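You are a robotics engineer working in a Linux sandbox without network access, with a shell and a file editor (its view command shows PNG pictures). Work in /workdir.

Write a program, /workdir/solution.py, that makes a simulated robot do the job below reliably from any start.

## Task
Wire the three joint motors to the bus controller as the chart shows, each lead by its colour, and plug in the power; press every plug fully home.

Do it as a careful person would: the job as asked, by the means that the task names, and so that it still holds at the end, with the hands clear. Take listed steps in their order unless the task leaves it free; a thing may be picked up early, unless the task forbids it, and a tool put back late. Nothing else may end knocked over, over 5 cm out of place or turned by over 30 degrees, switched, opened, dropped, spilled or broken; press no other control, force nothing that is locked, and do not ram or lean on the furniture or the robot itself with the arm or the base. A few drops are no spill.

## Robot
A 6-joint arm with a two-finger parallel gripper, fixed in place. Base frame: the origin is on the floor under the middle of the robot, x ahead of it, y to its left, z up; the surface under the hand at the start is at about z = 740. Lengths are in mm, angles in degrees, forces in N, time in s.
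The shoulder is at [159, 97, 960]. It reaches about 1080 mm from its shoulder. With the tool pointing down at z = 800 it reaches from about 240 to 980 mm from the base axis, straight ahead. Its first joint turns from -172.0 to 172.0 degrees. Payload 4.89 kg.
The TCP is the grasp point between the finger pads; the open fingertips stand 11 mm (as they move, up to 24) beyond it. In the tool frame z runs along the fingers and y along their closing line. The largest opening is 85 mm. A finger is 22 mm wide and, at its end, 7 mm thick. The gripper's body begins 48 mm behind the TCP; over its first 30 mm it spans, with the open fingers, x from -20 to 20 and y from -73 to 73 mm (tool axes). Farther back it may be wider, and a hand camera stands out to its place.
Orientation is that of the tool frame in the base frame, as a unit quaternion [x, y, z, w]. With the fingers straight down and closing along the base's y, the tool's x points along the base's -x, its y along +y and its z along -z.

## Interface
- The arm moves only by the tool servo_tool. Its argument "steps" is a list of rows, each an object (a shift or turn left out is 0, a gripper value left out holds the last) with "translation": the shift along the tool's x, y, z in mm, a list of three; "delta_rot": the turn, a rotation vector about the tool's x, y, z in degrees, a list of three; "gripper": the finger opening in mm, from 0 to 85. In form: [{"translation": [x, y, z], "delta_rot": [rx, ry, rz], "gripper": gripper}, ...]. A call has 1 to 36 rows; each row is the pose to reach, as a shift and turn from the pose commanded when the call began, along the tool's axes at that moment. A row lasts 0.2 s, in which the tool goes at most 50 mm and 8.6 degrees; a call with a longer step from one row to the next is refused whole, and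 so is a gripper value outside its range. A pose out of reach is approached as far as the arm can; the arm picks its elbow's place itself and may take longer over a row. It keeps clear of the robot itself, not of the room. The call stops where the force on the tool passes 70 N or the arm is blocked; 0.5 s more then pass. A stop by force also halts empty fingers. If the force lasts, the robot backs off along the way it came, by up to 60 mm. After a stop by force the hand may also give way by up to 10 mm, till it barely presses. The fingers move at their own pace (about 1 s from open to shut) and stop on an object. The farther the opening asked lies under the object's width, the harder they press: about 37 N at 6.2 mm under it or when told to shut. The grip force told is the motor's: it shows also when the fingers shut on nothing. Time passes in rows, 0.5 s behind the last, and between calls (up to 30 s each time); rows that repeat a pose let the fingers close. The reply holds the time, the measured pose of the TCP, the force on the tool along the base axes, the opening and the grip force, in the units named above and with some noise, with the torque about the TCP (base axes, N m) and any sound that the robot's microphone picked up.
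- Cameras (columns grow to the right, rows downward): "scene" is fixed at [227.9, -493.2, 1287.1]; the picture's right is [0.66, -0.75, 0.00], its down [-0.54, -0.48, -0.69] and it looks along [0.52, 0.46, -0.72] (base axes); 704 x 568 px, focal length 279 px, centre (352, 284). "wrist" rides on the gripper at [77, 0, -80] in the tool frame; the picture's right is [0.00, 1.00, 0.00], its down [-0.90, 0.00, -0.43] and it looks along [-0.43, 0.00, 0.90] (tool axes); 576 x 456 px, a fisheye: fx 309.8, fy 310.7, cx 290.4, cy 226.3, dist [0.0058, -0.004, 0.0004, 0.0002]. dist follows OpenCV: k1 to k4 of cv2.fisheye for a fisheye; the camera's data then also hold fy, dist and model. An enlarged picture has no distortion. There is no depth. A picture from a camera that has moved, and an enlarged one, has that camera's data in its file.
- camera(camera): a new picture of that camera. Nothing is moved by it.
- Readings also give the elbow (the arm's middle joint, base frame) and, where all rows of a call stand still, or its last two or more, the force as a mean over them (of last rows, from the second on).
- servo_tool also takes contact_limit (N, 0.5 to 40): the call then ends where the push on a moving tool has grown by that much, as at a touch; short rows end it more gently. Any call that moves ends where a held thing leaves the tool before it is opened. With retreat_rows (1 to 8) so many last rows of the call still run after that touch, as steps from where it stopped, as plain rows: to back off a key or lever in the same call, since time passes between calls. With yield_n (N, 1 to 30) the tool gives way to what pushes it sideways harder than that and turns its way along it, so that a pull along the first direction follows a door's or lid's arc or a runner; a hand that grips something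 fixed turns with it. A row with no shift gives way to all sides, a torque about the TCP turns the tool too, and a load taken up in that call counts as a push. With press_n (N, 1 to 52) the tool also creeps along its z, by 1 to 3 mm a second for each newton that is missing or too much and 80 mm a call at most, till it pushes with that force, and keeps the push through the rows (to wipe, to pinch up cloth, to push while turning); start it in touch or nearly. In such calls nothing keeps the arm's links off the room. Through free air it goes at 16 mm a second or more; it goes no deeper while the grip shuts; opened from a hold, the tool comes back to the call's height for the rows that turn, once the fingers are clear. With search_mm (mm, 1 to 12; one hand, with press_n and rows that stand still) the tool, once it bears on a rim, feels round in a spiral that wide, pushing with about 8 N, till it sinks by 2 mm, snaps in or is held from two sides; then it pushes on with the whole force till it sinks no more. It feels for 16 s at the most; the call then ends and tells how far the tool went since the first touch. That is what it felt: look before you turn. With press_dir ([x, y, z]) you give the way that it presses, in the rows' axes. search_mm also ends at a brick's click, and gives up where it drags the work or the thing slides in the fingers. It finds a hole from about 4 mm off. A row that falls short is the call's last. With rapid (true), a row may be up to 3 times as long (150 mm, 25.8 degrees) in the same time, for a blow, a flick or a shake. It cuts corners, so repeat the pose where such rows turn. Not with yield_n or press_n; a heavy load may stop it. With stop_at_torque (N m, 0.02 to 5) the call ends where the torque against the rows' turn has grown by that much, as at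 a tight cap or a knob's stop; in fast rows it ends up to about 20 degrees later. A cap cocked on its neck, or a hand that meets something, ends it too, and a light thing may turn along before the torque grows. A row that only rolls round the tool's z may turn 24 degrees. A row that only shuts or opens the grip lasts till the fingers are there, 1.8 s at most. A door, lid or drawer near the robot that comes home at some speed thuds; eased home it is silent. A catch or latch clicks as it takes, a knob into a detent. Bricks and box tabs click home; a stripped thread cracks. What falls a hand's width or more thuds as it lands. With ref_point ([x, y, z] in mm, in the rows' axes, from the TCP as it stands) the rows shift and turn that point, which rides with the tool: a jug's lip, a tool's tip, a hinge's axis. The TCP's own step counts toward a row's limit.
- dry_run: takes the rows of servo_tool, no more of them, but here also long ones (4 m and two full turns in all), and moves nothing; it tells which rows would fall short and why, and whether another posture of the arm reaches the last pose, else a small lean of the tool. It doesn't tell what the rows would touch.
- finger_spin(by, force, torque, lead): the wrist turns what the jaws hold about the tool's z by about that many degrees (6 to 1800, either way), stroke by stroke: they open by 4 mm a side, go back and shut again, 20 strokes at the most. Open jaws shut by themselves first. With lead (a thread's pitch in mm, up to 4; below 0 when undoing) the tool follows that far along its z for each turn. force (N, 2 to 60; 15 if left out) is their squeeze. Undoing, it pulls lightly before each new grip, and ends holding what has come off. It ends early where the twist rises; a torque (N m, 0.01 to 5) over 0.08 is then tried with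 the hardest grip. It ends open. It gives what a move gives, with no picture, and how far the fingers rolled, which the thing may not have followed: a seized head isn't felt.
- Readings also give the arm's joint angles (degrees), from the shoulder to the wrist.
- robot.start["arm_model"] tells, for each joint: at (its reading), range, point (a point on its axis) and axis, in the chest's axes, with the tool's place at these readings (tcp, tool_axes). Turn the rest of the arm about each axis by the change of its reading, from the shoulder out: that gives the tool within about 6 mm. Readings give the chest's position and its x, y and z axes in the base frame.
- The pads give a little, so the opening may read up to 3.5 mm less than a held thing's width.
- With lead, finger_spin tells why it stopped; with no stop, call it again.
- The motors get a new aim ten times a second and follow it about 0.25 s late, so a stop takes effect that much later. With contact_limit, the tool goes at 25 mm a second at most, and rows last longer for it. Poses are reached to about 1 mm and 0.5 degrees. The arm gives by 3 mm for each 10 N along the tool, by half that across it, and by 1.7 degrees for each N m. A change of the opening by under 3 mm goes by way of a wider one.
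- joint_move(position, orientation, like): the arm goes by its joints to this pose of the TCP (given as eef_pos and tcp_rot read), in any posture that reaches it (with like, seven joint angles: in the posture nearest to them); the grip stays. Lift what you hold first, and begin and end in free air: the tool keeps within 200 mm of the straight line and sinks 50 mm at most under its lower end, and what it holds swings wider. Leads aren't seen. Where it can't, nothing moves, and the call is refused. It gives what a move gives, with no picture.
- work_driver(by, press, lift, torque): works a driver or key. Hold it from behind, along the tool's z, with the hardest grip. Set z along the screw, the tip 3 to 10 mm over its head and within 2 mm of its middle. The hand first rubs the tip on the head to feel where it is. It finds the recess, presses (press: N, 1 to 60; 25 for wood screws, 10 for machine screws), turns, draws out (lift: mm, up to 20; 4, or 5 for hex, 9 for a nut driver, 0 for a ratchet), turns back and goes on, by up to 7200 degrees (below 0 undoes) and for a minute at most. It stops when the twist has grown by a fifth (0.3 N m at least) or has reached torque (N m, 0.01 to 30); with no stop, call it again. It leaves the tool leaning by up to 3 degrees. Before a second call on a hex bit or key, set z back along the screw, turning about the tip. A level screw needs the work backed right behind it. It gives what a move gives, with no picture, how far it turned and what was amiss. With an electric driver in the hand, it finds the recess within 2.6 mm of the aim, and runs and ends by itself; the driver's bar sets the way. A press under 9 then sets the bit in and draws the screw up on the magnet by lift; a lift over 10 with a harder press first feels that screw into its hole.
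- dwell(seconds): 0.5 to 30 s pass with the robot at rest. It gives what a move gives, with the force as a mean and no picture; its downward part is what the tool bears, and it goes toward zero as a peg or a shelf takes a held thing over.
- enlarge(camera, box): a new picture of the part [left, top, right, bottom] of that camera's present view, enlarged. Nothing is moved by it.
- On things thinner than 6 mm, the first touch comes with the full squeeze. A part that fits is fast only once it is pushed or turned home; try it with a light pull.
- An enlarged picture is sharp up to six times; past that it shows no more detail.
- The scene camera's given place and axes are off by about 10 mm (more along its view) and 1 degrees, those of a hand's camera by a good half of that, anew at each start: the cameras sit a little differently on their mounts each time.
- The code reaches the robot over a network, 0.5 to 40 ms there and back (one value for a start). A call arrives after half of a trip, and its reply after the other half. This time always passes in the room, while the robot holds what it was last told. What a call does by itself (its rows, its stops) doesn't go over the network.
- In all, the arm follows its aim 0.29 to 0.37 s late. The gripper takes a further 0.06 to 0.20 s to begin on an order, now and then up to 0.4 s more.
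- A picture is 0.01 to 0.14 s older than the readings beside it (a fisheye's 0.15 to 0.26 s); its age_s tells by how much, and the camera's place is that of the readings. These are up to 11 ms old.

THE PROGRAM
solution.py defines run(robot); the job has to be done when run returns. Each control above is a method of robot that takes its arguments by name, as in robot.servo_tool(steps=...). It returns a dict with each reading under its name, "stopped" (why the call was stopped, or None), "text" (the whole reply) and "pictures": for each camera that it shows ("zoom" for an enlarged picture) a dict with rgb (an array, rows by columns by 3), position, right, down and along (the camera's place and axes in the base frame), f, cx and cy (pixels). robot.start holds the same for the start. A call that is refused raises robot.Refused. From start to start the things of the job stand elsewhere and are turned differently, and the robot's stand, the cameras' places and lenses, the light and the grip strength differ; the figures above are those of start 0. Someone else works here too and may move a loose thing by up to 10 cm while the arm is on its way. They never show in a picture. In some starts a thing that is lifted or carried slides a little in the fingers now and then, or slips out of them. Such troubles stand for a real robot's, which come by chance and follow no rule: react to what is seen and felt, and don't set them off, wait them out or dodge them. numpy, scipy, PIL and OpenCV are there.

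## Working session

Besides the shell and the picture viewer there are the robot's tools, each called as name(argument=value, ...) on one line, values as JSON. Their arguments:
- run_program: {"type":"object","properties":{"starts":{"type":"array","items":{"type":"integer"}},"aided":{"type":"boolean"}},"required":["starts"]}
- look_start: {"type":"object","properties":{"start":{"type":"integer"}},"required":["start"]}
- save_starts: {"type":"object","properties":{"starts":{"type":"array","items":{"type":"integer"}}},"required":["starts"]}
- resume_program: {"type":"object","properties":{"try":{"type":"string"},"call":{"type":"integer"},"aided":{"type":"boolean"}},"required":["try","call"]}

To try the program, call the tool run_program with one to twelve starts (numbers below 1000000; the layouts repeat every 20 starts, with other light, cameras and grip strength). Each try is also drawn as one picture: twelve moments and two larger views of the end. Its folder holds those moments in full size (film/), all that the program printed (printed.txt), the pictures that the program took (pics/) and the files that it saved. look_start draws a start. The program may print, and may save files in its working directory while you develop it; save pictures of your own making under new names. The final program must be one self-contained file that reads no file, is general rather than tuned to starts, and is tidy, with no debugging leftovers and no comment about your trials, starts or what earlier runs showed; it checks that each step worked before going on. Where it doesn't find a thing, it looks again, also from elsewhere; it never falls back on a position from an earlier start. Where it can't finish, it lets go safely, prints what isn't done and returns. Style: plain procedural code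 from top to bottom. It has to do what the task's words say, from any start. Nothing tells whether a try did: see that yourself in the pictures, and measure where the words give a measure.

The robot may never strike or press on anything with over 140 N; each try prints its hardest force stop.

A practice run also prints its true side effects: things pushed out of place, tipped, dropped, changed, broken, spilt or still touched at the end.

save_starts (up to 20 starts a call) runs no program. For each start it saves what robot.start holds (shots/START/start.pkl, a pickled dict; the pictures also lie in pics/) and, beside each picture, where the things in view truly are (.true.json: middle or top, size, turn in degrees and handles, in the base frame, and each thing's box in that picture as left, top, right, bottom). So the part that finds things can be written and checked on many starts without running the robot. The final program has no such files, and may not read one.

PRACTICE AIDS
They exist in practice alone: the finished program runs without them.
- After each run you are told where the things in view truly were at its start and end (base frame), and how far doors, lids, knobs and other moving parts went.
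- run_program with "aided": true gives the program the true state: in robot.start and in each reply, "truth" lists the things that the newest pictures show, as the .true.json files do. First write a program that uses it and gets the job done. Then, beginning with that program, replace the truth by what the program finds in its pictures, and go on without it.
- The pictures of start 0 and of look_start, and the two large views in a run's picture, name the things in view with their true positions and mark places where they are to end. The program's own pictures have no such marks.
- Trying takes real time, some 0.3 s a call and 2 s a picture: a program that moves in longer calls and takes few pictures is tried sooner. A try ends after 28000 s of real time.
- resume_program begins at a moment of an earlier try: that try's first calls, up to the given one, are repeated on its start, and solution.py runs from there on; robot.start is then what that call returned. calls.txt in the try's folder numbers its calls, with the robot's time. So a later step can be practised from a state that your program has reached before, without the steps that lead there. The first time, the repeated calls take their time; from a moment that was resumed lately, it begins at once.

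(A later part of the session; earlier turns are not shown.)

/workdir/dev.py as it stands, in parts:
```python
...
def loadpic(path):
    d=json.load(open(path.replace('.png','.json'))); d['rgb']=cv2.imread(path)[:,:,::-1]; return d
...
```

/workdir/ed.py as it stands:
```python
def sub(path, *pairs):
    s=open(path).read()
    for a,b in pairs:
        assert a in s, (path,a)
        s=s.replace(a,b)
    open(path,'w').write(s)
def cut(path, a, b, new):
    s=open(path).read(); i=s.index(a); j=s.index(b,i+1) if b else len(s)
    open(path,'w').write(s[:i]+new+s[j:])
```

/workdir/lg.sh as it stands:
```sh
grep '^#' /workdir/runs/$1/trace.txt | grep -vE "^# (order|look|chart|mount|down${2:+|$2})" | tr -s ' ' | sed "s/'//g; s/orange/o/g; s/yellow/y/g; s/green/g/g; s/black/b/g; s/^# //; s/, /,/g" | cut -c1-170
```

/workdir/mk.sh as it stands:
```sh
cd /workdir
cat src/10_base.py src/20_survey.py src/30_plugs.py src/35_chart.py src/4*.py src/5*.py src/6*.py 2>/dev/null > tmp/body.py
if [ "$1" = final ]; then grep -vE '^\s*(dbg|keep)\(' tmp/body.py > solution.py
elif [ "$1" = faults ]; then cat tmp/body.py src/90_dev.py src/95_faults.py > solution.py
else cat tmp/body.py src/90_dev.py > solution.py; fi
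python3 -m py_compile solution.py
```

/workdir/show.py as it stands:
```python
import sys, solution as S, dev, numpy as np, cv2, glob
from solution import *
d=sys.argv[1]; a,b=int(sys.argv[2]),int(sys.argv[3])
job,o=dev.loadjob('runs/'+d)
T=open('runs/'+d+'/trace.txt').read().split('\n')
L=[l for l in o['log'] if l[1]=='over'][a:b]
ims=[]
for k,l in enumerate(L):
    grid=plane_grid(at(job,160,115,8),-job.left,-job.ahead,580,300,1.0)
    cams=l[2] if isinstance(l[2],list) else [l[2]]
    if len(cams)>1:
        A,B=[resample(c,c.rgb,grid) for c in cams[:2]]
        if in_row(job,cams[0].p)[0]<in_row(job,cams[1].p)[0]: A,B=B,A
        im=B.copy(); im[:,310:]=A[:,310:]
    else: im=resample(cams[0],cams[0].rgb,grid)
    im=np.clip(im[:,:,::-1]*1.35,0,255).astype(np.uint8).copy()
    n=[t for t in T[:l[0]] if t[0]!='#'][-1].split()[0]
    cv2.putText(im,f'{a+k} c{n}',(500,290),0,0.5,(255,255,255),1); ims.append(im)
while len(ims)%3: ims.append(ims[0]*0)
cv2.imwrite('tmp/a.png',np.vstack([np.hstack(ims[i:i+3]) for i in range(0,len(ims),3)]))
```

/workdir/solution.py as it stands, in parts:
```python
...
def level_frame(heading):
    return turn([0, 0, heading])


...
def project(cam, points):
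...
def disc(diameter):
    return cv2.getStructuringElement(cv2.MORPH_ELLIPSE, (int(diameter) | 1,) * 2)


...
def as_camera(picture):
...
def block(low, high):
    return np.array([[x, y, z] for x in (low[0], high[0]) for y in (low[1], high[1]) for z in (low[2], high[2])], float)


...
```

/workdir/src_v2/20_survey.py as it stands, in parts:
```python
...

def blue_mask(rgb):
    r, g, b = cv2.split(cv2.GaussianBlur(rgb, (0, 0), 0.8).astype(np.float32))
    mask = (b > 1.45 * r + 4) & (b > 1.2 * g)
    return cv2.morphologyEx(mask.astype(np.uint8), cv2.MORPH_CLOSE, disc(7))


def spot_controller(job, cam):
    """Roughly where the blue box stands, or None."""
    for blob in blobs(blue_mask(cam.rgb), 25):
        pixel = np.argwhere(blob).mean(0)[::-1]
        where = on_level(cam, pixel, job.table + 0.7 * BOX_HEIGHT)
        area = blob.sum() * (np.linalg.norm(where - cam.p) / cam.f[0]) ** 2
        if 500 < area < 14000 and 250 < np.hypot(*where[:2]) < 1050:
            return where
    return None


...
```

View /workdir/tmp/a.png

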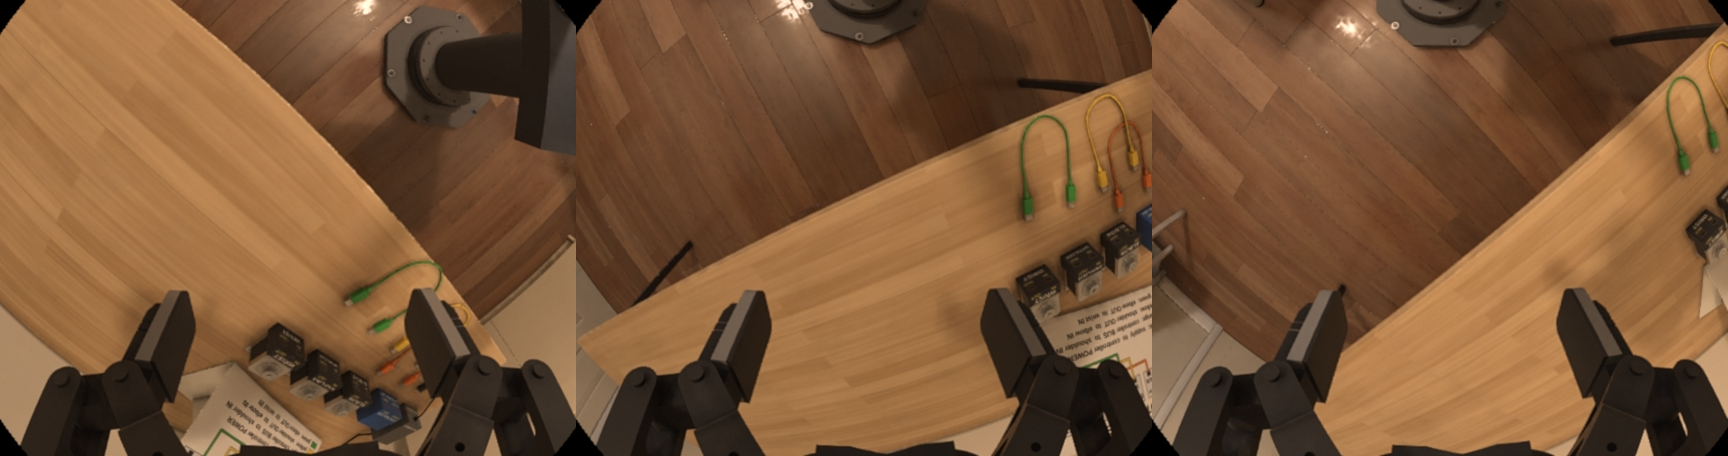

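save_starts(starts=[300,301,302,303,304,305,306,307,308,309,310,311,312,313,314,315,316,317,318,319])

```text
shots/300: start.pkl, pics/000_scene.true.json, pics/000_wrist.true.json
shots/301: start.pkl, pics/000_scene.true.json, pics/000_wrist.true.json
shots/302: start.pkl, pics/000_scene.true.json, pics/000_wrist.true.json
shots/303: start.pkl, pics/000_scene.true.json, pics/000_wrist.true.json
shots/304: start.pkl, pics/000_scene.true.json, pics/000_wrist.true.json
shots/305: start.pkl, pics/000_scene.true.json, pics/000_wrist.true.json
shots/306: start.pkl, pics/000_scene.true.json, pics/000_wrist.true.json
shots/307: start.pkl, pics/000_scene.true.json, pics/000_wrist.true.json
shots/308: start.pkl, pics/000_scene.true.json, pics/000_wrist.true.json
shots/309: start.pkl, pics/000_scene.true.json, pics/000_wrist.true.json
shots/310: start.pkl, pics/000_scene.true.json, pics/000_wrist.true.json
shots/311: start.pkl, pics/000_scene.true.json, pics/000_wrist.true.json
shots/312: start.pkl, pics/000_scene.true.json, pics/000_wrist.true.json
shots/313: start.pkl, pics/000_scene.true.json, pics/000_wrist.true.json
shots/314: start.pkl, pics/000_scene.true.json, pics/000_wrist.true.json
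shots/315: start.pkl, pics/000_scene.true.json, pics/000_wrist.true.json
shots/316: start.pkl, pics/000_scene.true.json, pics/000_wrist.true.json
shots/317: start.pkl, pics/000_scene.true.json, pics/000_wrist.true.json
shots/318: start.pkl, pics/000_scene.true.json, pics/000_wrist.true.json
shots/319: start.pkl, pics/000_scene.true.json, pics/000_wrist.true.json
```

```bash
cd /workdir && ls shots | tr '\n' ' '; ls shots/300 shots/300/pics; du -sh shots runs; df -h . | tail -1
```

```text
0 1 10 11 12 13 14 15 16 17 18 19 2 3 300 301 302 303 304 305 306 307 308 309 310 311 312 313 314 315 316 317 318 319 4 5 6 7 8 9 shots/300:
pics
start.pkl

shots/300/pics:
000_scene.json
000_scene.png
000_scene.true.json
000_wrist.json
000_wrist.png
000_wrist.true.json
111M	shots
3.4G	runs
/dev/vda        252G  4.9G   77G   7% /
```

save_starts(starts=[320,321,322,323,324,325,326,327,328,329,330,331,332,333,334,335,336,337,338,339])

```text
shots/320: start.pkl, pics/000_scene.true.json, pics/000_wrist.true.json
shots/321: start.pkl, pics/000_scene.true.json, pics/000_wrist.true.json
shots/322: start.pkl, pics/000_scene.true.json, pics/000_wrist.true.json
shots/323: start.pkl, pics/000_scene.true.json, pics/000_wrist.true.json
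shots/324: start.pkl, pics/000_scene.true.json, pics/000_wrist.true.json
shots/325: start.pkl, pics/000_scene.true.json, pics/000_wrist.true.json
shots/326: start.pkl, pics/000_scene.true.json, pics/000_wrist.true.json
shots/327: start.pkl, pics/000_scene.true.json, pics/000_wrist.true.json
shots/328: start.pkl, pics/000_scene.true.json, pics/000_wrist.true.json
shots/329: start.pkl, pics/000_scene.true.json, pics/000_wrist.true.json
shots/330: start.pkl, pics/000_scene.true.json, pics/000_wrist.true.json
shots/331: start.pkl, pics/000_scene.true.json, pics/000_wrist.true.json
shots/332: start.pkl, pics/000_scene.true.json, pics/000_wrist.true.json
shots/333: start.pkl, pics/000_scene.true.json, pics/000_wrist.true.json
shots/334: start.pkl, pics/000_scene.true.json, pics/000_wrist.true.json
shots/335: start.pkl, pics/000_scene.true.json, pics/000_wrist.true.json
shots/336: start.pkl, pics/000_scene.true.json, pics/000_wrist.true.json
shots/337: start.pkl, pics/000_scene.true.json, pics/000_wrist.true.json
shots/338: start.pkl, pics/000_scene.true.json, pics/000_wrist.true.json
shots/339: start.pkl, pics/000_scene.true.json, pics/000_wrist.true.json
```

save_starts(starts=[340,341,342,343,344,345,346,347,348,349,350,351,352,353,354,355,356,357,358,359])

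```text
shots/340: start.pkl, pics/000_scene.true.json, pics/000_wrist.true.json
shots/341: start.pkl, pics/000_scene.true.json, pics/000_wrist.true.json
shots/342: start.pkl, pics/000_scene.true.json, pics/000_wrist.true.json
shots/343: start.pkl, pics/000_scene.true.json, pics/000_wrist.true.json
shots/344: start.pkl, pics/000_scene.true.json, pics/000_wrist.true.json
shots/345: start.pkl, pics/000_scene.true.json, pics/000_wrist.true.json
shots/346: start.pkl, pics/000_scene.true.json, pics/000_wrist.true.json
shots/347: start.pkl, pics/000_scene.true.json, pics/000_wrist.true.json
shots/348: start.pkl, pics/000_scene.true.json, pics/000_wrist.true.json
shots/349: start.pkl, pics/000_scene.true.json, pics/000_wrist.true.json
shots/350: start.pkl, pics/000_scene.true.json, pics/000_wrist.true.json
shots/351: start.pkl, pics/000_scene.true.json, pics/000_wrist.true.json
shots/352: start.pkl, pics/000_scene.true.json, pics/000_wrist.true.json
shots/353: start.pkl, pics/000_scene.true.json, pics/000_wrist.true.json
shots/354: start.pkl, pics/000_scene.true.json, pics/000_wrist.true.json
shots/355: start.pkl, pics/000_scene.true.json, pics/000_wrist.true.json
shots/356: start.pkl, pics/000_scene.true.json, pics/000_wrist.true.json
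shots/357: start.pkl, pics/000_scene.true.json, pics/000_wrist.true.json
shots/358: start.pkl, pics/000_scene.true.json, pics/000_wrist.true.json
shots/359: start.pkl, pics/000_scene.true.json, pics/000_wrist.true.json
```

save_starts(starts=[360,361,362,363,364,365,366,367,368,369,370,371,372,373,374,375,376,377,378,379])

```text
shots/360: start.pkl, pics/000_scene.true.json, pics/000_wrist.true.json
shots/361: start.pkl, pics/000_scene.true.json, pics/000_wrist.true.json
shots/362: start.pkl, pics/000_scene.true.json, pics/000_wrist.true.json
shots/363: start.pkl, pics/000_scene.true.json, pics/000_wrist.true.json
shots/364: start.pkl, pics/000_scene.true.json, pics/000_wrist.true.json
shots/365: start.pkl, pics/000_scene.true.json, pics/000_wrist.true.json
shots/366: start.pkl, pics/000_scene.true.json, pics/000_wrist.true.json
shots/367: start.pkl, pics/000_scene.true.json, pics/000_wrist.true.json
shots/368: start.pkl, pics/000_scene.true.json, pics/000_wrist.true.json
shots/369: start.pkl, pics/000_scene.true.json, pics/000_wrist.true.json
shots/370: start.pkl, pics/000_scene.true.json, pics/000_wrist.true.json
shots/371: start.pkl, pics/000_scene.true.json, pics/000_wrist.true.json
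shots/372: start.pkl, pics/000_scene.true.json, pics/000_wrist.true.json
shots/373: start.pkl, pics/000_scene.true.json, pics/000_wrist.true.json
shots/374: start.pkl, pics/000_scene.true.json, pics/000_wrist.true.json
shots/375: start.pkl, pics/000_scene.true.json, pics/000_wrist.true.json
shots/376: start.pkl, pics/000_scene.true.json, pics/000_wrist.true.json
shots/377: start.pkl, pics/000_scene.true.json, pics/000_wrist.true.json
shots/378: start.pkl, pics/000_scene.true.json, pics/000_wrist.true.json
shots/379: start.pkl, pics/000_scene.true.json, pics/000_wrist.true.json
```

save_starts(starts=[380,381,382,383,384,385,386,387,388,389,390,391,392,393,394,395,396,397,398,399])

```text
shots/380: start.pkl, pics/000_scene.true.json, pics/000_wrist.true.json
shots/381: start.pkl, pics/000_scene.true.json, pics/000_wrist.true.json
shots/382: start.pkl, pics/000_scene.true.json, pics/000_wrist.true.json
shots/383: start.pkl, pics/000_scene.true.json, pics/000_wrist.true.json
shots/384: start.pkl, pics/000_scene.true.json, pics/000_wrist.true.json
shots/385: start.pkl, pics/000_scene.true.json, pics/000_wrist.true.json
shots/386: start.pkl, pics/000_scene.true.json, pics/000_wrist.true.json
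shots/387: start.pkl, pics/000_scene.true.json, pics/000_wrist.true.json
shots/388: start.pkl, pics/000_scene.true.json, pics/000_wrist.true.json
shots/389: start.pkl, pics/000_scene.true.json, pics/000_wrist.true.json
shots/390: start.pkl, pics/000_scene.true.json, pics/000_wrist.true.json
shots/391: start.pkl, pics/000_scene.true.json, pics/000_wrist.true.json
shots/392: start.pkl, pics/000_scene.true.json, pics/000_wrist.true.json
shots/393: start.pkl, pics/000_scene.true.json, pics/000_wrist.true.json
shots/394: start.pkl, pics/000_scene.true.json, pics/000_wrist.true.json
shots/395: start.pkl, pics/000_scene.true.json, pics/000_wrist.true.json
shots/396: start.pkl, pics/000_scene.true.json, pics/000_wrist.true.json
shots/397: start.pkl, pics/000_scene.true.json, pics/000_wrist.true.json
shots/398: start.pkl, pics/000_scene.true.json, pics/000_wrist.true.json
shots/399: start.pkl, pics/000_scene.true.json, pics/000_wrist.true.json
```

```bash
cd /workdir && cat > t_cast.py <<'E'
import glob,cv2,numpy as np,json,os
rows=[]
for f in glob.glob('shots/*/pics/000_wrist.png')+glob.glob('runs/0[12]*/pics/000_wrist.png'):
    im=cv2.imread(f)[:,:,::-1].astype(np.float32)
    name=f.split('/')[1]
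    px=im.reshape(-1,3); lum=px.mean(1)
    wood=np.median(px[(lum>np.percentile(lum,60))&(lum<np.percentile(lum,90))],0)
    g=im.mean(2); grain=np.median(abs(g-cv2.blur(g,(3,3))))
    pad=im[295:330,160:190].mean(2); sharp=np.percentile(np.hypot(*np.gradient(im[280:400,100:210].mean(2))),99)/wood.mean()
    rows.append((name,wood,np.log(wood[0]/wood[2]),np.log(wood[1]/np.sqrt(wood[0]*wood[2])),wood.mean(),grain/wood.mean()*100,sharp))
rows=list({r[0].split('start')[-1]:r for r in rows}.values())
print(len(rows))
for k,n in ((2,'warm'),(3,'green'),(4,'bright'),(5,'grain'),(6,'sharp')):
    s=sorted(rows,key=lambda r:r[k]); print(n,'median %.2f'%np.median([r[k] for r in rows]),[(r[0].split('start')[-1],round(float(r[k]),2)) for r in s[:5]+s[-6:]])
E
python3 t_cast.py
```

```text
167
warm median 0.55 [('304', 0.34), ('36', 0.38), ('337', 0.39), ('353', 0.4), ('321', 0.4), ('145', 0.67), ('300', 0.67), ('382', 0.68), ('175', 0.69), ('344', 0.69), ('210', 0.83)]
green median 0.07 [('321', 0.02), ('332', 0.03), ('397', 0.03), ('316', 0.04), ('395', 0.04), ('377', 0.1), ('300', 0.1), ('331', 0.1), ('303', 0.1), ('342', 0.11), ('18', 0.11)]
bright median 120.67 [('386', 85.0), ('330', 88.67), ('149', 92.0), ('365', 94.0), ('372', 95.67), ('336', 147.0), ('334', 148.67), ('11', 150.0), ('373', 150.33), ('361', 158.67), ('360', 161.33)]
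grain median 0.52 [('360', 0.39), ('327', 0.4), ('392', 0.41), ('141', 0.41), ('382', 0.42), ('209', 0.63), ('351', 0.63), ('172', 0.63), ('7', 0.63), ('386', 0.65), ('330', 0.67)]
sharp median 0.32 [('304', 0.2), ('176', 0.2), ('190', 0.21), ('365', 0.21), ('343', 0.21), ('14', 0.47), ('189', 0.47), ('9', 0.48), ('366', 0.5), ('346', 0.54), ('367', 0.54)]
```

```bash
cd /workdir && cat > tmp/e.py <<'E'
from ed import *
cut('src/20_survey.py','def blue_mask(rgb):','def spot_controller','''def blue_mask(rgb):
    """What is far bluer than most of the picture."""
    r, g, b = cv2.split(np.log(cv2.GaussianBlur(rgb.astype(np.float32), (0, 0), 0.8) + 4))
    mask = (b - r > np.median(b - r) + BLUE1) & (b - g > np.median(b - g) + BLUE2)
    return cv2.morphologyEx(mask.astype(np.uint8), cv2.MORPH_CLOSE, disc(7))


''')
sub('src/20_survey.py',('BLUE1','0.8'),('BLUE2','0.45'))
E
PYTHONPATH=. python3 tmp/e.py && sh mk.sh; cat > t_blue.py <<'E'
import solution as S, dev, numpy as np, cv2, glob,sys
from solution import *
np.set_printoptions(suppress=True,precision=2,linewidth=200)
org={}
for d in glob.glob('runs/01[89]*'):
    import pickle
    j=pickle.load(open(d+'/out.pkl','rb'))['job']; org[int(d.split('start')[1])%20]=j['origin']+34*j['ahead']
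job=SimpleNamespace(table=740.)
V=[];bad=[];none=0;n=0
for f in glob.glob('shots/*/pics/000_wrist.png')+glob.glob('runs/0[12]*/pics/00[0-5]_wrist.png'):
    k=int(f.split('/')[1].split('start')[-1]); cam=as_camera(dev.loadpic(f)); n+=1
    w=spot_controller(job,cam); true=org[k%20]+[0,0,57]
    uv=project(cam,true)
    if w is None: none+=1; 
    elif np.linalg.norm((w-true)[:2])>45: bad.append((f,(w-true)[:2].round()))
    r,g,b=cv2.split(np.log(cv2.GaussianBlur(cam.rgb.astype(np.float32),(0,0),0.8)+4))
    A=b-r-np.median(b-r);B=b-g-np.median(b-g)
    yy,xx=np.mgrid[:456,:576]; near=np.hypot(xx-uv[0],yy-uv[1])<70*310/np.linalg.norm(true-cam.p)
    if w is not None:
        u=project(cam,w).astype(int); sl=np.s_[max(u[1]-5,0):u[1]+6,max(u[0]-5,0):u[0]+6]
        V.append((np.median(A[sl]),np.median(B[sl]),np.percentile(A[~near],99.8),np.percentile(B[~near],99.8)))
print(n,none,len(bad),bad[:8]); print(np.percentile(V,[0,1,5,50,95,99,100],axis=0))
E
python3 t_blue.py
```

```text
303 4 8 [('shots/318/pics/000_wrist.png', array([-50.,   5.])), ('shots/327/pics/000_wrist.png', array([-54., -10.])), ('shots/7/pics/000_wrist.png', array([-9., 46.])), ('runs/020_start210/pics/005_wrist.png', array([-1220.,   189.])), ('runs/020_start210/pics/002_wrist.png', array([-46., -13.])), ('runs/019_start166/pics/000_wrist.png', array([-51., -11.])), ('runs/015_start7/pics/000_wrist.png', array([-9., 46.])), ('runs/016_start7/pics/000_wrist.png', array([-9., 46.]))]
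[[0.61 0.34 0.27 0.18]
 [0.64 0.36 0.33 0.21]
 [0.72 0.4  0.37 0.24]
 [1.   0.59 0.52 0.31]
 [1.19 0.67 0.64 0.37]
 [1.23 0.69 0.69 0.41]
 [1.28 0.71 0.81 0.45]]
```

```bash
cd /workdir && cat > t_blue2.py <<'E'
import solution as S, dev, numpy as np, cv2, glob,sys,pickle
from solution import *
np.set_printoptions(suppress=True,precision=2,linewidth=200)
org={}
for d in glob.glob('runs/01[89]*'):
    j=pickle.load(open(d+'/out.pkl','rb'))['job']; org[int(d.split('start')[1])%20]=(j['origin']+34*j['ahead'],j['heading'])
V=[];N=[]
for f in glob.glob('shots/*/pics/000_wrist.png')+glob.glob('runs/0[12]*/pics/00[0-5]_wrist.png'):
    k=int(f.split('/')[1].split('start')[-1]); cam=as_camera(dev.loadpic(f))
    true,h=org[k%20]; true=true+[0,0,57]
    uv=project(cam,true)
    L=np.log(cv2.GaussianBlur(cam.rgb.astype(np.float32),(0,0),0.8)+4); r,g,b=cv2.split(L)
    pts=np.array([[11,s*y,z] for s in (1,-1) for y in np.arange(47,58,1.) for z in np.arange(-25,-5,1.)])
    js=dev.json.load(open(f.replace('.png','.json')))
    Rm=np.array([[0,-.9,-.43],[1,0,0],[0,-.43,.9]]); c=SimpleNamespace(**{**vars(cam),'p':np.array([77,0,-80.]),'R':Rm})
    u=project(c,pts).round().astype(int); ref=np.median(L[u[:,1],u[:,0]],0)
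    A=b-r-ref[2]+ref[0];B=b-g-ref[2]+ref[1]
    yy,xx=np.mgrid[:456,:576]; near=np.hypot(xx-uv[0],yy-uv[1])<85*310/np.linalg.norm(true-cam.p)
    lit=cam.rgb.max(2)>12
    hull=np.zeros((456,576),np.uint8); cv2.fillConvexPoly(hull,cv2.convexHull(project(cam,true+block([-25,-35,0],[25,35,0])@level_frame(h).T).astype(np.int32)),1)
    m=(hull>0)&lit
    if m.sum()>300 and np.percentile(A[m],70)>0.3: V.append((np.percentile(A[m],70),np.percentile(B[m],70)))
    N.append((np.percentile(A[~near&lit],99.9),np.percentile(B[~near&lit],99.9),np.exp(ref[1])))
print(len(V),len(N));print(np.percentile(V,[0,1,5,50,95,100],axis=0).T);print(np.percentile(N,[0,1,5,50,95,99,100],axis=0).T)
E
python3 t_blue2.py
```

```text
288 303
[[0.37 0.4  0.75 0.92 1.17 1.32]
 [0.23 0.24 0.44 0.54 0.7  0.78]]
[[ -0.02   0.08   0.1    0.23   0.52   0.56   0.6 ]
 [ -0.08   0.04   0.07   0.15   0.33   0.37   0.41]
 [ 28.02  33.39  43.81  81.97 123.83 136.51 147.35]]
```

```bash
cd /workdir && python3 - <<'E'
s=open('t_blue2.py').read()
s=s.replace("    A=b-r-ref[2]","    bot=L[-90:,72:-72].reshape(-1,3); ref=np.median(bot[bot[:,1]<np.percentile(bot[:,1],35)],0)\n    A=b-r-ref[2]").replace("if m.sum()>300 and np.percentile(A[m],70)>0.3:","if m.sum()>300 and np.percentile(A[m],95)>0.4 and '000_' not in f:")
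open('t_blue2.py','w').write(s)
E
python3 t_blue2.py
```

```text
120 303
[[0.77 0.77 0.79 0.85 0.95 0.99]
 [0.45 0.45 0.46 0.5  0.55 0.57]]
[[ 0.09  0.11  0.13  0.18  0.27  0.33  0.42]
 [ 0.06  0.08  0.08  0.11  0.17  0.19  0.22]
 [20.5  23.96 28.07 35.86 44.97 49.28 54.8 ]]
```

```bash
cd /workdir && cat > tmp/e.py <<'E'
from ed import *
cut('src/20_survey.py','def blue_mask(rgb):','def spot_controller','''def blue_mask(rgb):
    """What is much bluer than the black gripper at the foot of the picture."""
    logs = np.log(cv2.GaussianBlur(rgb.astype(np.float32), (0, 0), 0.8) + 4)
    height, width = rgb.shape[:2]
    foot = logs[-height // 5:, width // 8:-width // 8].reshape(-1, 3)
    r, g, b = cv2.split(logs - np.median(foot[foot[:, 1] < np.percentile(foot[:, 1], 35)], axis=0))
    return cv2.morphologyEx(((b - r > 0.52) & (b - g > 0.28)).astype(np.uint8), cv2.MORPH_CLOSE, disc(7))


''')
E
PYTHONPATH=. python3 tmp/e.py && sh mk.sh; python3 t_blue.py | head -1; python3 show.py 020_start196 0 12;  sh lg.sh 020_start196 'pushed|socket|hold|pressed T|over' | head -48 | cut -c1-120
```

```text
303 4 7 [('shots/318/pics/000_wrist.png', array([-49.,   6.])), ('shots/327/pics/000_wrist.png', array([-58.,  -3.])), ('shots/7/pics/000_wrist.png', array([-9., 46.])), ('runs/020_start210/pics/002_wrist.png', array([-43., -12.])), ('runs/019_start166/pics/000_wrist.png', array([-51., -11.])), ('runs/015_start7/pics/000_wrist.png', array([-9., 46.])), ('runs/016_start7/pics/000_wrist.png', array([-9., 46.]))]
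under {o: {y},y: {o}}
steps [(yL aside,43),(oR aside,44),(oR aside,44),(yR aside,69),(yL aside,70)]
seen y [128.63 94.06 7.38] head -11.32 up [-0.06 -0.02 1. ] 0.95 cost 8.45 23 [ 1. -0. -4.06]
seen o [85.48 89.16 6.75] head 30.13 up [-0.01 -0.01 1. ] 0.9 cost 8.0 23 [-2. 0. -3.97]
do y 2 aside
put at [124. 70. 6.5] 0.0
under {o: {y},y: {o}}
steps [(oR aside,44),(oR aside,44),(oL,49),(oR,74),(oL,79)]
seen o [85.62 88.98 6.74] head 30.13 up [-0.02 -0.02 1. ] 0.88 cost 8.0 23 [-2. -0. -3.96]
do o 4 aside
put at [72. 92. 6.5] -0.0
under {o: {y},y: {o}}
steps [(yL,29),(yL,29),(yR,29),(yR,29),(oL,60)]
seen y [114.37 80.57 6.96] head -12.64 up [-0.03 -0.01 1. ] 0.98 cost 0.0 23 [-2. 0. -3.93]
do y 2 
under {o: {y},y: {o}}
steps [(yR,28),(yR,28),(oL,58),(yR aside,98),(oR,103)]
seen y [215.22 103.25 6.75] head -32.17 up [-0. 0.01 1. ] 0.95 cost 0.0 23 [-2. 0. -4.]
do y 5 
under {o: {y},y: {o}}
steps [(gL,3),(oL,32),(oR,48),(gR,109)]
seen g [293.71 61.38 6.64] head 10.14 up [ 0. -0.03 1. ] 0.74 cost 0.0 23 [-2. 0. -4.]
do g 3 
under {o: {g,y},y: {g,o}}
steps [(gR,1),(oL,86),(oR,101)]
seen g [308.17 70.31 6.26] head -48.13 up [ 0.01 -0.02 1. ] 0.89 cost 0.0 23 [-2. -0. -3.76]
do g 6 
under {o: {y},y: {g,o}}
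steps [(oL,31),(oR,46)]
seen o [ 10.5 132.69 6.38] head 36.68 up [ 0.01 -0.02 1. ] 0.93 cost 0.0 23 [-2. -0. -3.88]
do o 1 
under {o: {g,y},y: {g,o}}
steps [(oR,45)]
seen o [138.29 61.33 7.86] head -13.32 up [-0.11 -0. 0.99] 0.78 cost 9.2 23 [ 0.99 -1.5 -4.11]
do o 4 
put at [178. 56. 6.5] 0
hooked [-0.6 0.3 -0.9]
hooked [ 1.1 1. -2.4]
hooked [ 0.2 -0.6 -2.6]
hooked [-0.5 0.9 -1.4]
hooked [ 1.8 -1.1 -2.6]
hooked [ 0.6 -0.6 -1.9]
hooked [-0.9 -1.4 0. ]
under {y: {g,o}}
steps [(oR,0)]
seen o [169.96 61.97 7.78] head -35.48 up [-0.07 -0.05 1. ] 0.85 cost 8.75 23 [-1.99 -1.5 -3.85]
do o 4 
under {y: {g,o}}
```

View /workdir/tmp/a.png

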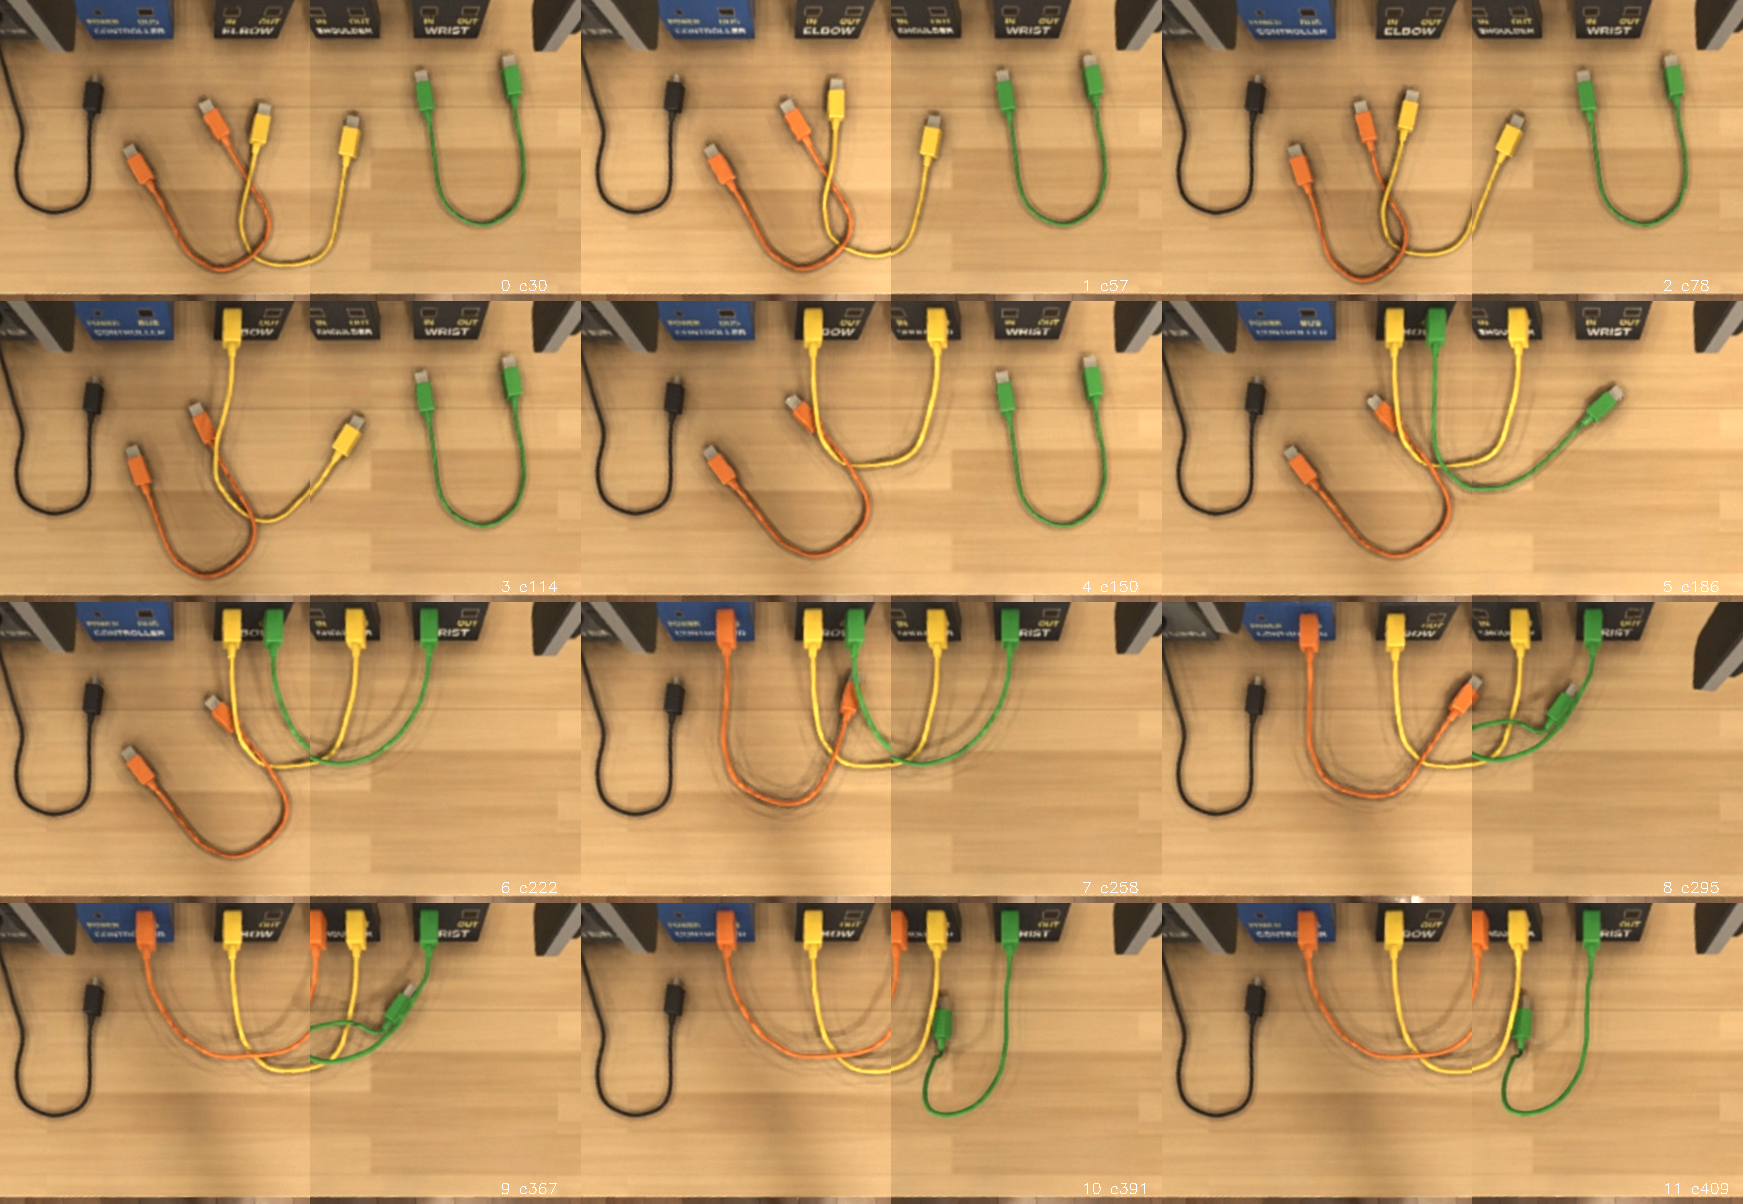

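```bash
cd /workdir && python3 show.py 020_start216 0 12;  sh lg.sh 020_start216 'pushed|socket|hold|pressed T|over|under' | head -44 | cut -c1-110 | sed 's/ up \[[^]]*\]//'
```

```text
steps [(oR aside,44),(oR aside,44),(yL aside,46),(yR aside,72),(yL aside,73)]
seen o [85.05 89.08 6.71] head 30.17 0.89 cost 8.0 23 [-2. -0. -4.]
seen y [127.9 94.32 7.6 ] head -11.47 1.0 cost 8.45 23 [ 1. 0. -4.05]
do o 4 aside
put at [72. 92. 6.5] -0.0
steps [(yL,29),(yL,29),(yR,36),(yR,36),(yR aside,44)]
seen y [ 92.19 100.86 7.53] head -1.34 0.99 cost 19.15 23 [ 1. -1.5 -1.05]
seen y [215.73 106.45 6.62] head -19.92 0.99 cost 0.0 23 [-2. 0. -4.01]
do y 5 
steps [(yL,28),(yL,28),(gL,58),(yL aside,98),(gL,127)]
seen y [90.54 84.64 7.67] head 32.7 0.99 cost 28.41 23 [ 1. -1.5 -1.06]
do y 2 
tow [122.26 132.23 0.7 ] 17.79
tow to [100. 74. 6.5]
steps [(oR,33),(oL,48),(oR aside,59),(oR aside,59),(oR,63)]
seen o [71.93 67.71 6.7 ] head 40.34 0.89 cost 50.24 23 [ 1. 1.5 -1. ]
seen o [ 7.19 131.66 6.99] head 35.67 0.95 cost 0.0 23 [-2. 0. -4.]
do o 1 
steps [(oR,102),(gL,117),(oR aside,119),(oR,132),(yL,132)]
seen o [69.4 37.08 6.9 ] head 39.2 0.91 cost 61.83 23 [-8. 1.5 -1. ]
do o 4 
tow [113.83 115.5 0.7 ] 17.1
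tow to [58. 62. 6.5]
hooked [ 0.1 -3. -0.5]
steps [(oR,102),(gL,117),(oR aside,121),(oR,132),(yL,132)]
seen o [75.33 40.02 6.56] head 20.44 0.9 cost 36.36 23 [ 1. 1.5 -1.01]
seen g [293.16 61.73 6.46] head 9.84 0.87 cost 0.0 23 [-2. -0. -3.96]
do g 3 
steps [(gR,115),(oR,160),(gR,176),(oR,185),(oR aside,204)]
seen g [303.48 71.45 6.31] head -46.25 0.79 cost 0.0 23 [-2. 0. -3.81]
do g 6 
steps [(oR,100),(oR aside,119),(yL,130)]
seen o [75.37 40.05 6.8 ] head 20.37 0.89 cost 38.44 23 [ 1. 1.5 -1.01]
do o 4 
tow [94.5 99.26 0.7 ] 25.13
tow to [56. 68. 6.5]
steps [(yL aside,86),(yL,100),(oR,105)]
seen y [64.44 86.46 9.29] head 21.31 0.87 cost 40.2 20 [ 0.98 0. -1.19]
do y 2 aside
tow [ 84.08 138.89 0.7 ] 18.76
tow to [66. 56. 6.5]
steps [(yL,30),(yL aside,96),(oR,105)]
seen y [115.85 99.18 7.93] head 5.48 1.0 cost 2.46 23 [-10.95 -0. -2.96]
do y 2 
```

View /workdir/tmp/a.png

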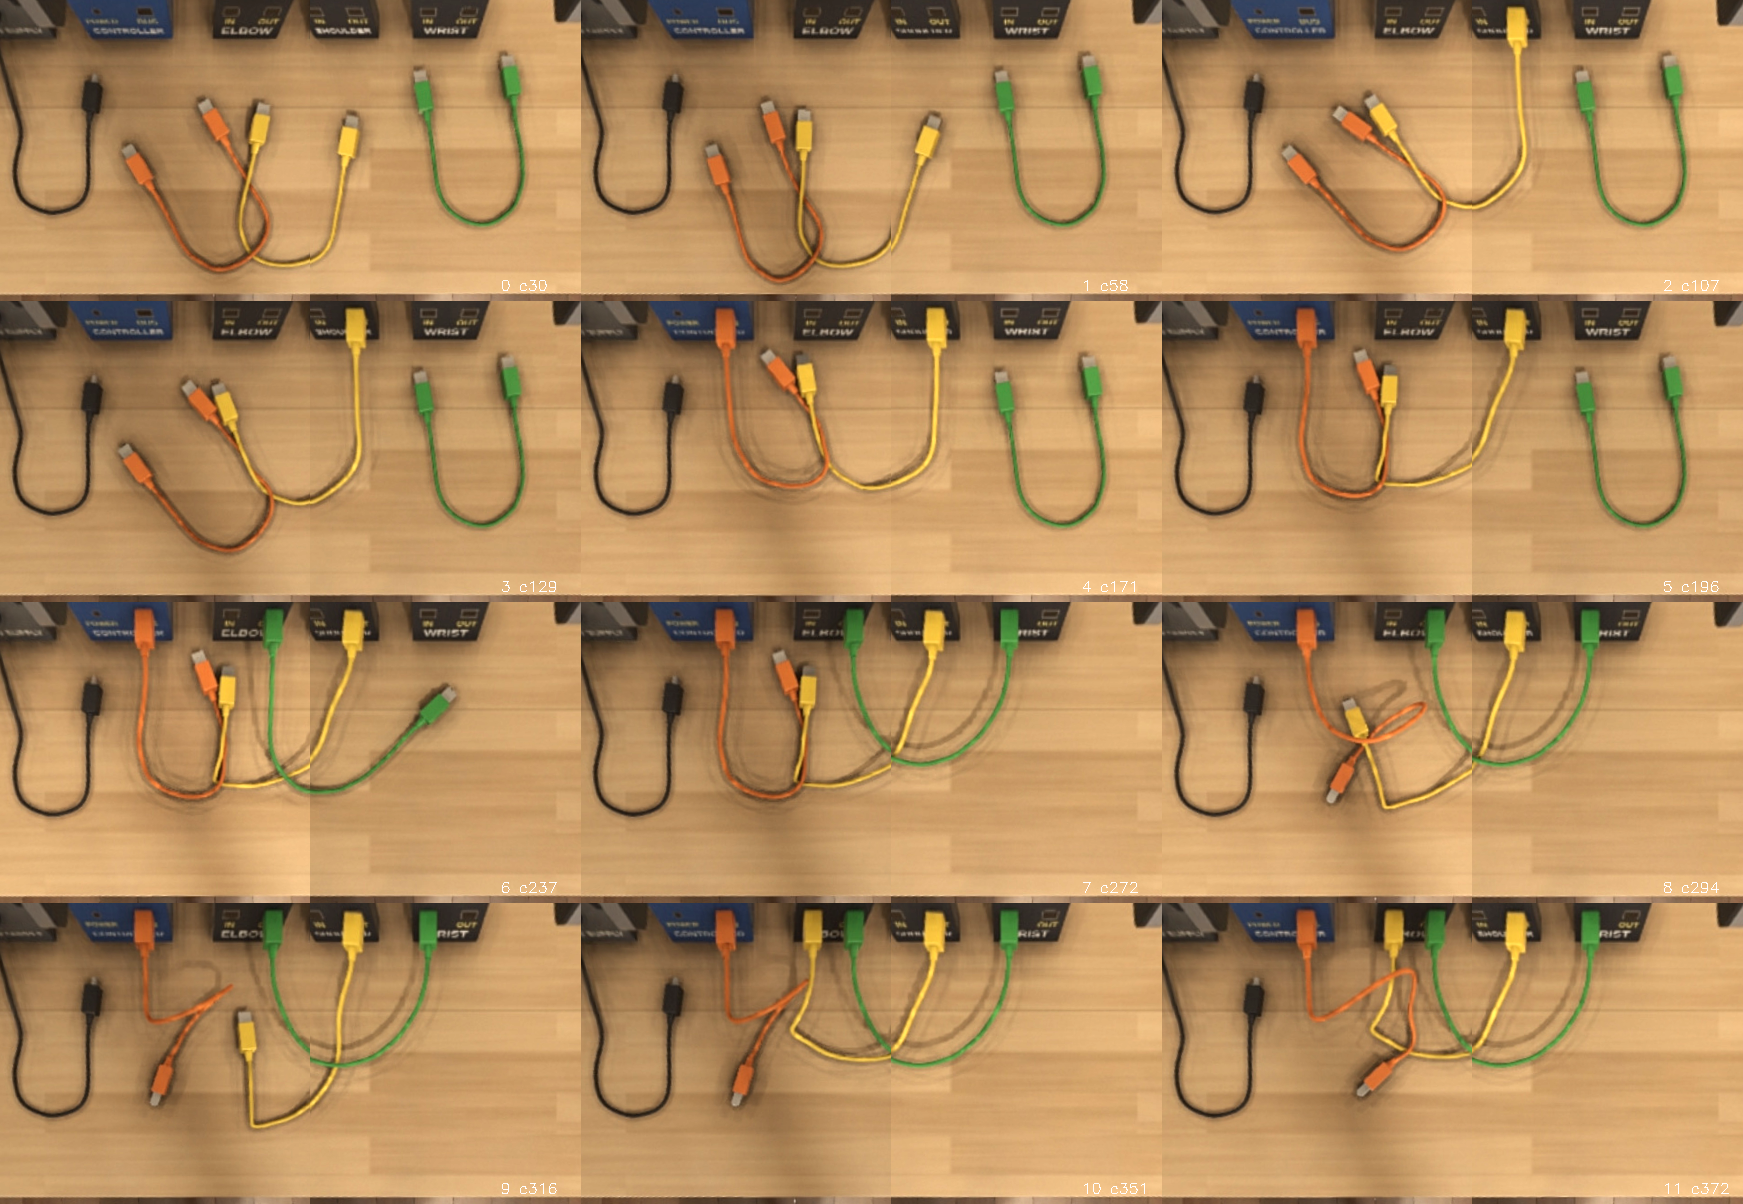

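```bash
cd /workdir && python3 show.py 020_start181 3 15;  sh lg.sh 020_start181 'pushed|socket|hold|pressed T|over|under|steps' | sed -n 10,44p | cut -c1-110 | sed 's/ up \[[^]]*\]//' | tr '\n' ';'
```

```text
do g 3 ;seen g [304.13 67.24 6.84] head -46.16 0.93 cost 0.0 23 [-2. -0. -4.01];do g 6 ;seen o [185.69 15.42 6.49] head 37.18 0.97 cost 519.34 23 [-11. 1.5 -0.99];seen o [59.74 72.07 6.79] head 65.06 0.94 cost 8.0 23 [-2. -0. -3.98];do o 1 ;seen o [176.76 14.09 6.92] head 4.01 0.92 cost 169.03 20 [-11. -0. -1.05];do o 4 ;tow [178.88 54.49 0.7 ] 12.29;tow to [190. 56. 6.5];seen o [210.21 32.72 6.5 ] head -18.19 0.86 cost 79.6 23 [-11. 1.5 -1. ];do o 4 ;tow [196.92 70.39 0.7 ] 30.39;tow to [176. 56. 6.5];seen o [197.84 28.03 6.99] head -10.58 0.96 cost 101.97 23 [-11. 1.5 -1. ];do o 4 ;tow [192.5 55.82 0.7 ] 28.06;tow to [188. 56. 6.5];seen o [200.83 28.85 6.65] head -12.18 0.92 cost 87.6 23 [-11. -0. -1.01];do o 4 ;tow [194.21 58.2 0.7 ] 37.97;tow to [116. 162. 6.5];seen o [122.85 115.48 17.12] head -13.56 0.88 cost 23.04 20 [ 0.89 0. -1.46];do o 4 ;missed 19.3;seen o [126.11 116.68 17.32] head -15.16 0.89 cost 37.64 23 [-4.44 1.5 1.29];do o 4 ;tow [ 72.33 102.91 1.06] 36.69;tow to [ 64. 162. 6.5];seen o [131.34 101.03 23.49] head -6.11 0.69 cost 113.09 23 [-2.83 -0. 3.12];do o 4 ;tow [ 81.88 115.04 8.29] 42.46;tow to [190. 56. 6.5];seen o [131.72 106.69 20.54] head 153.25 0.73 cost 156.65 23 [ 8.1 -1.5 6.45];do o 4 ;
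```

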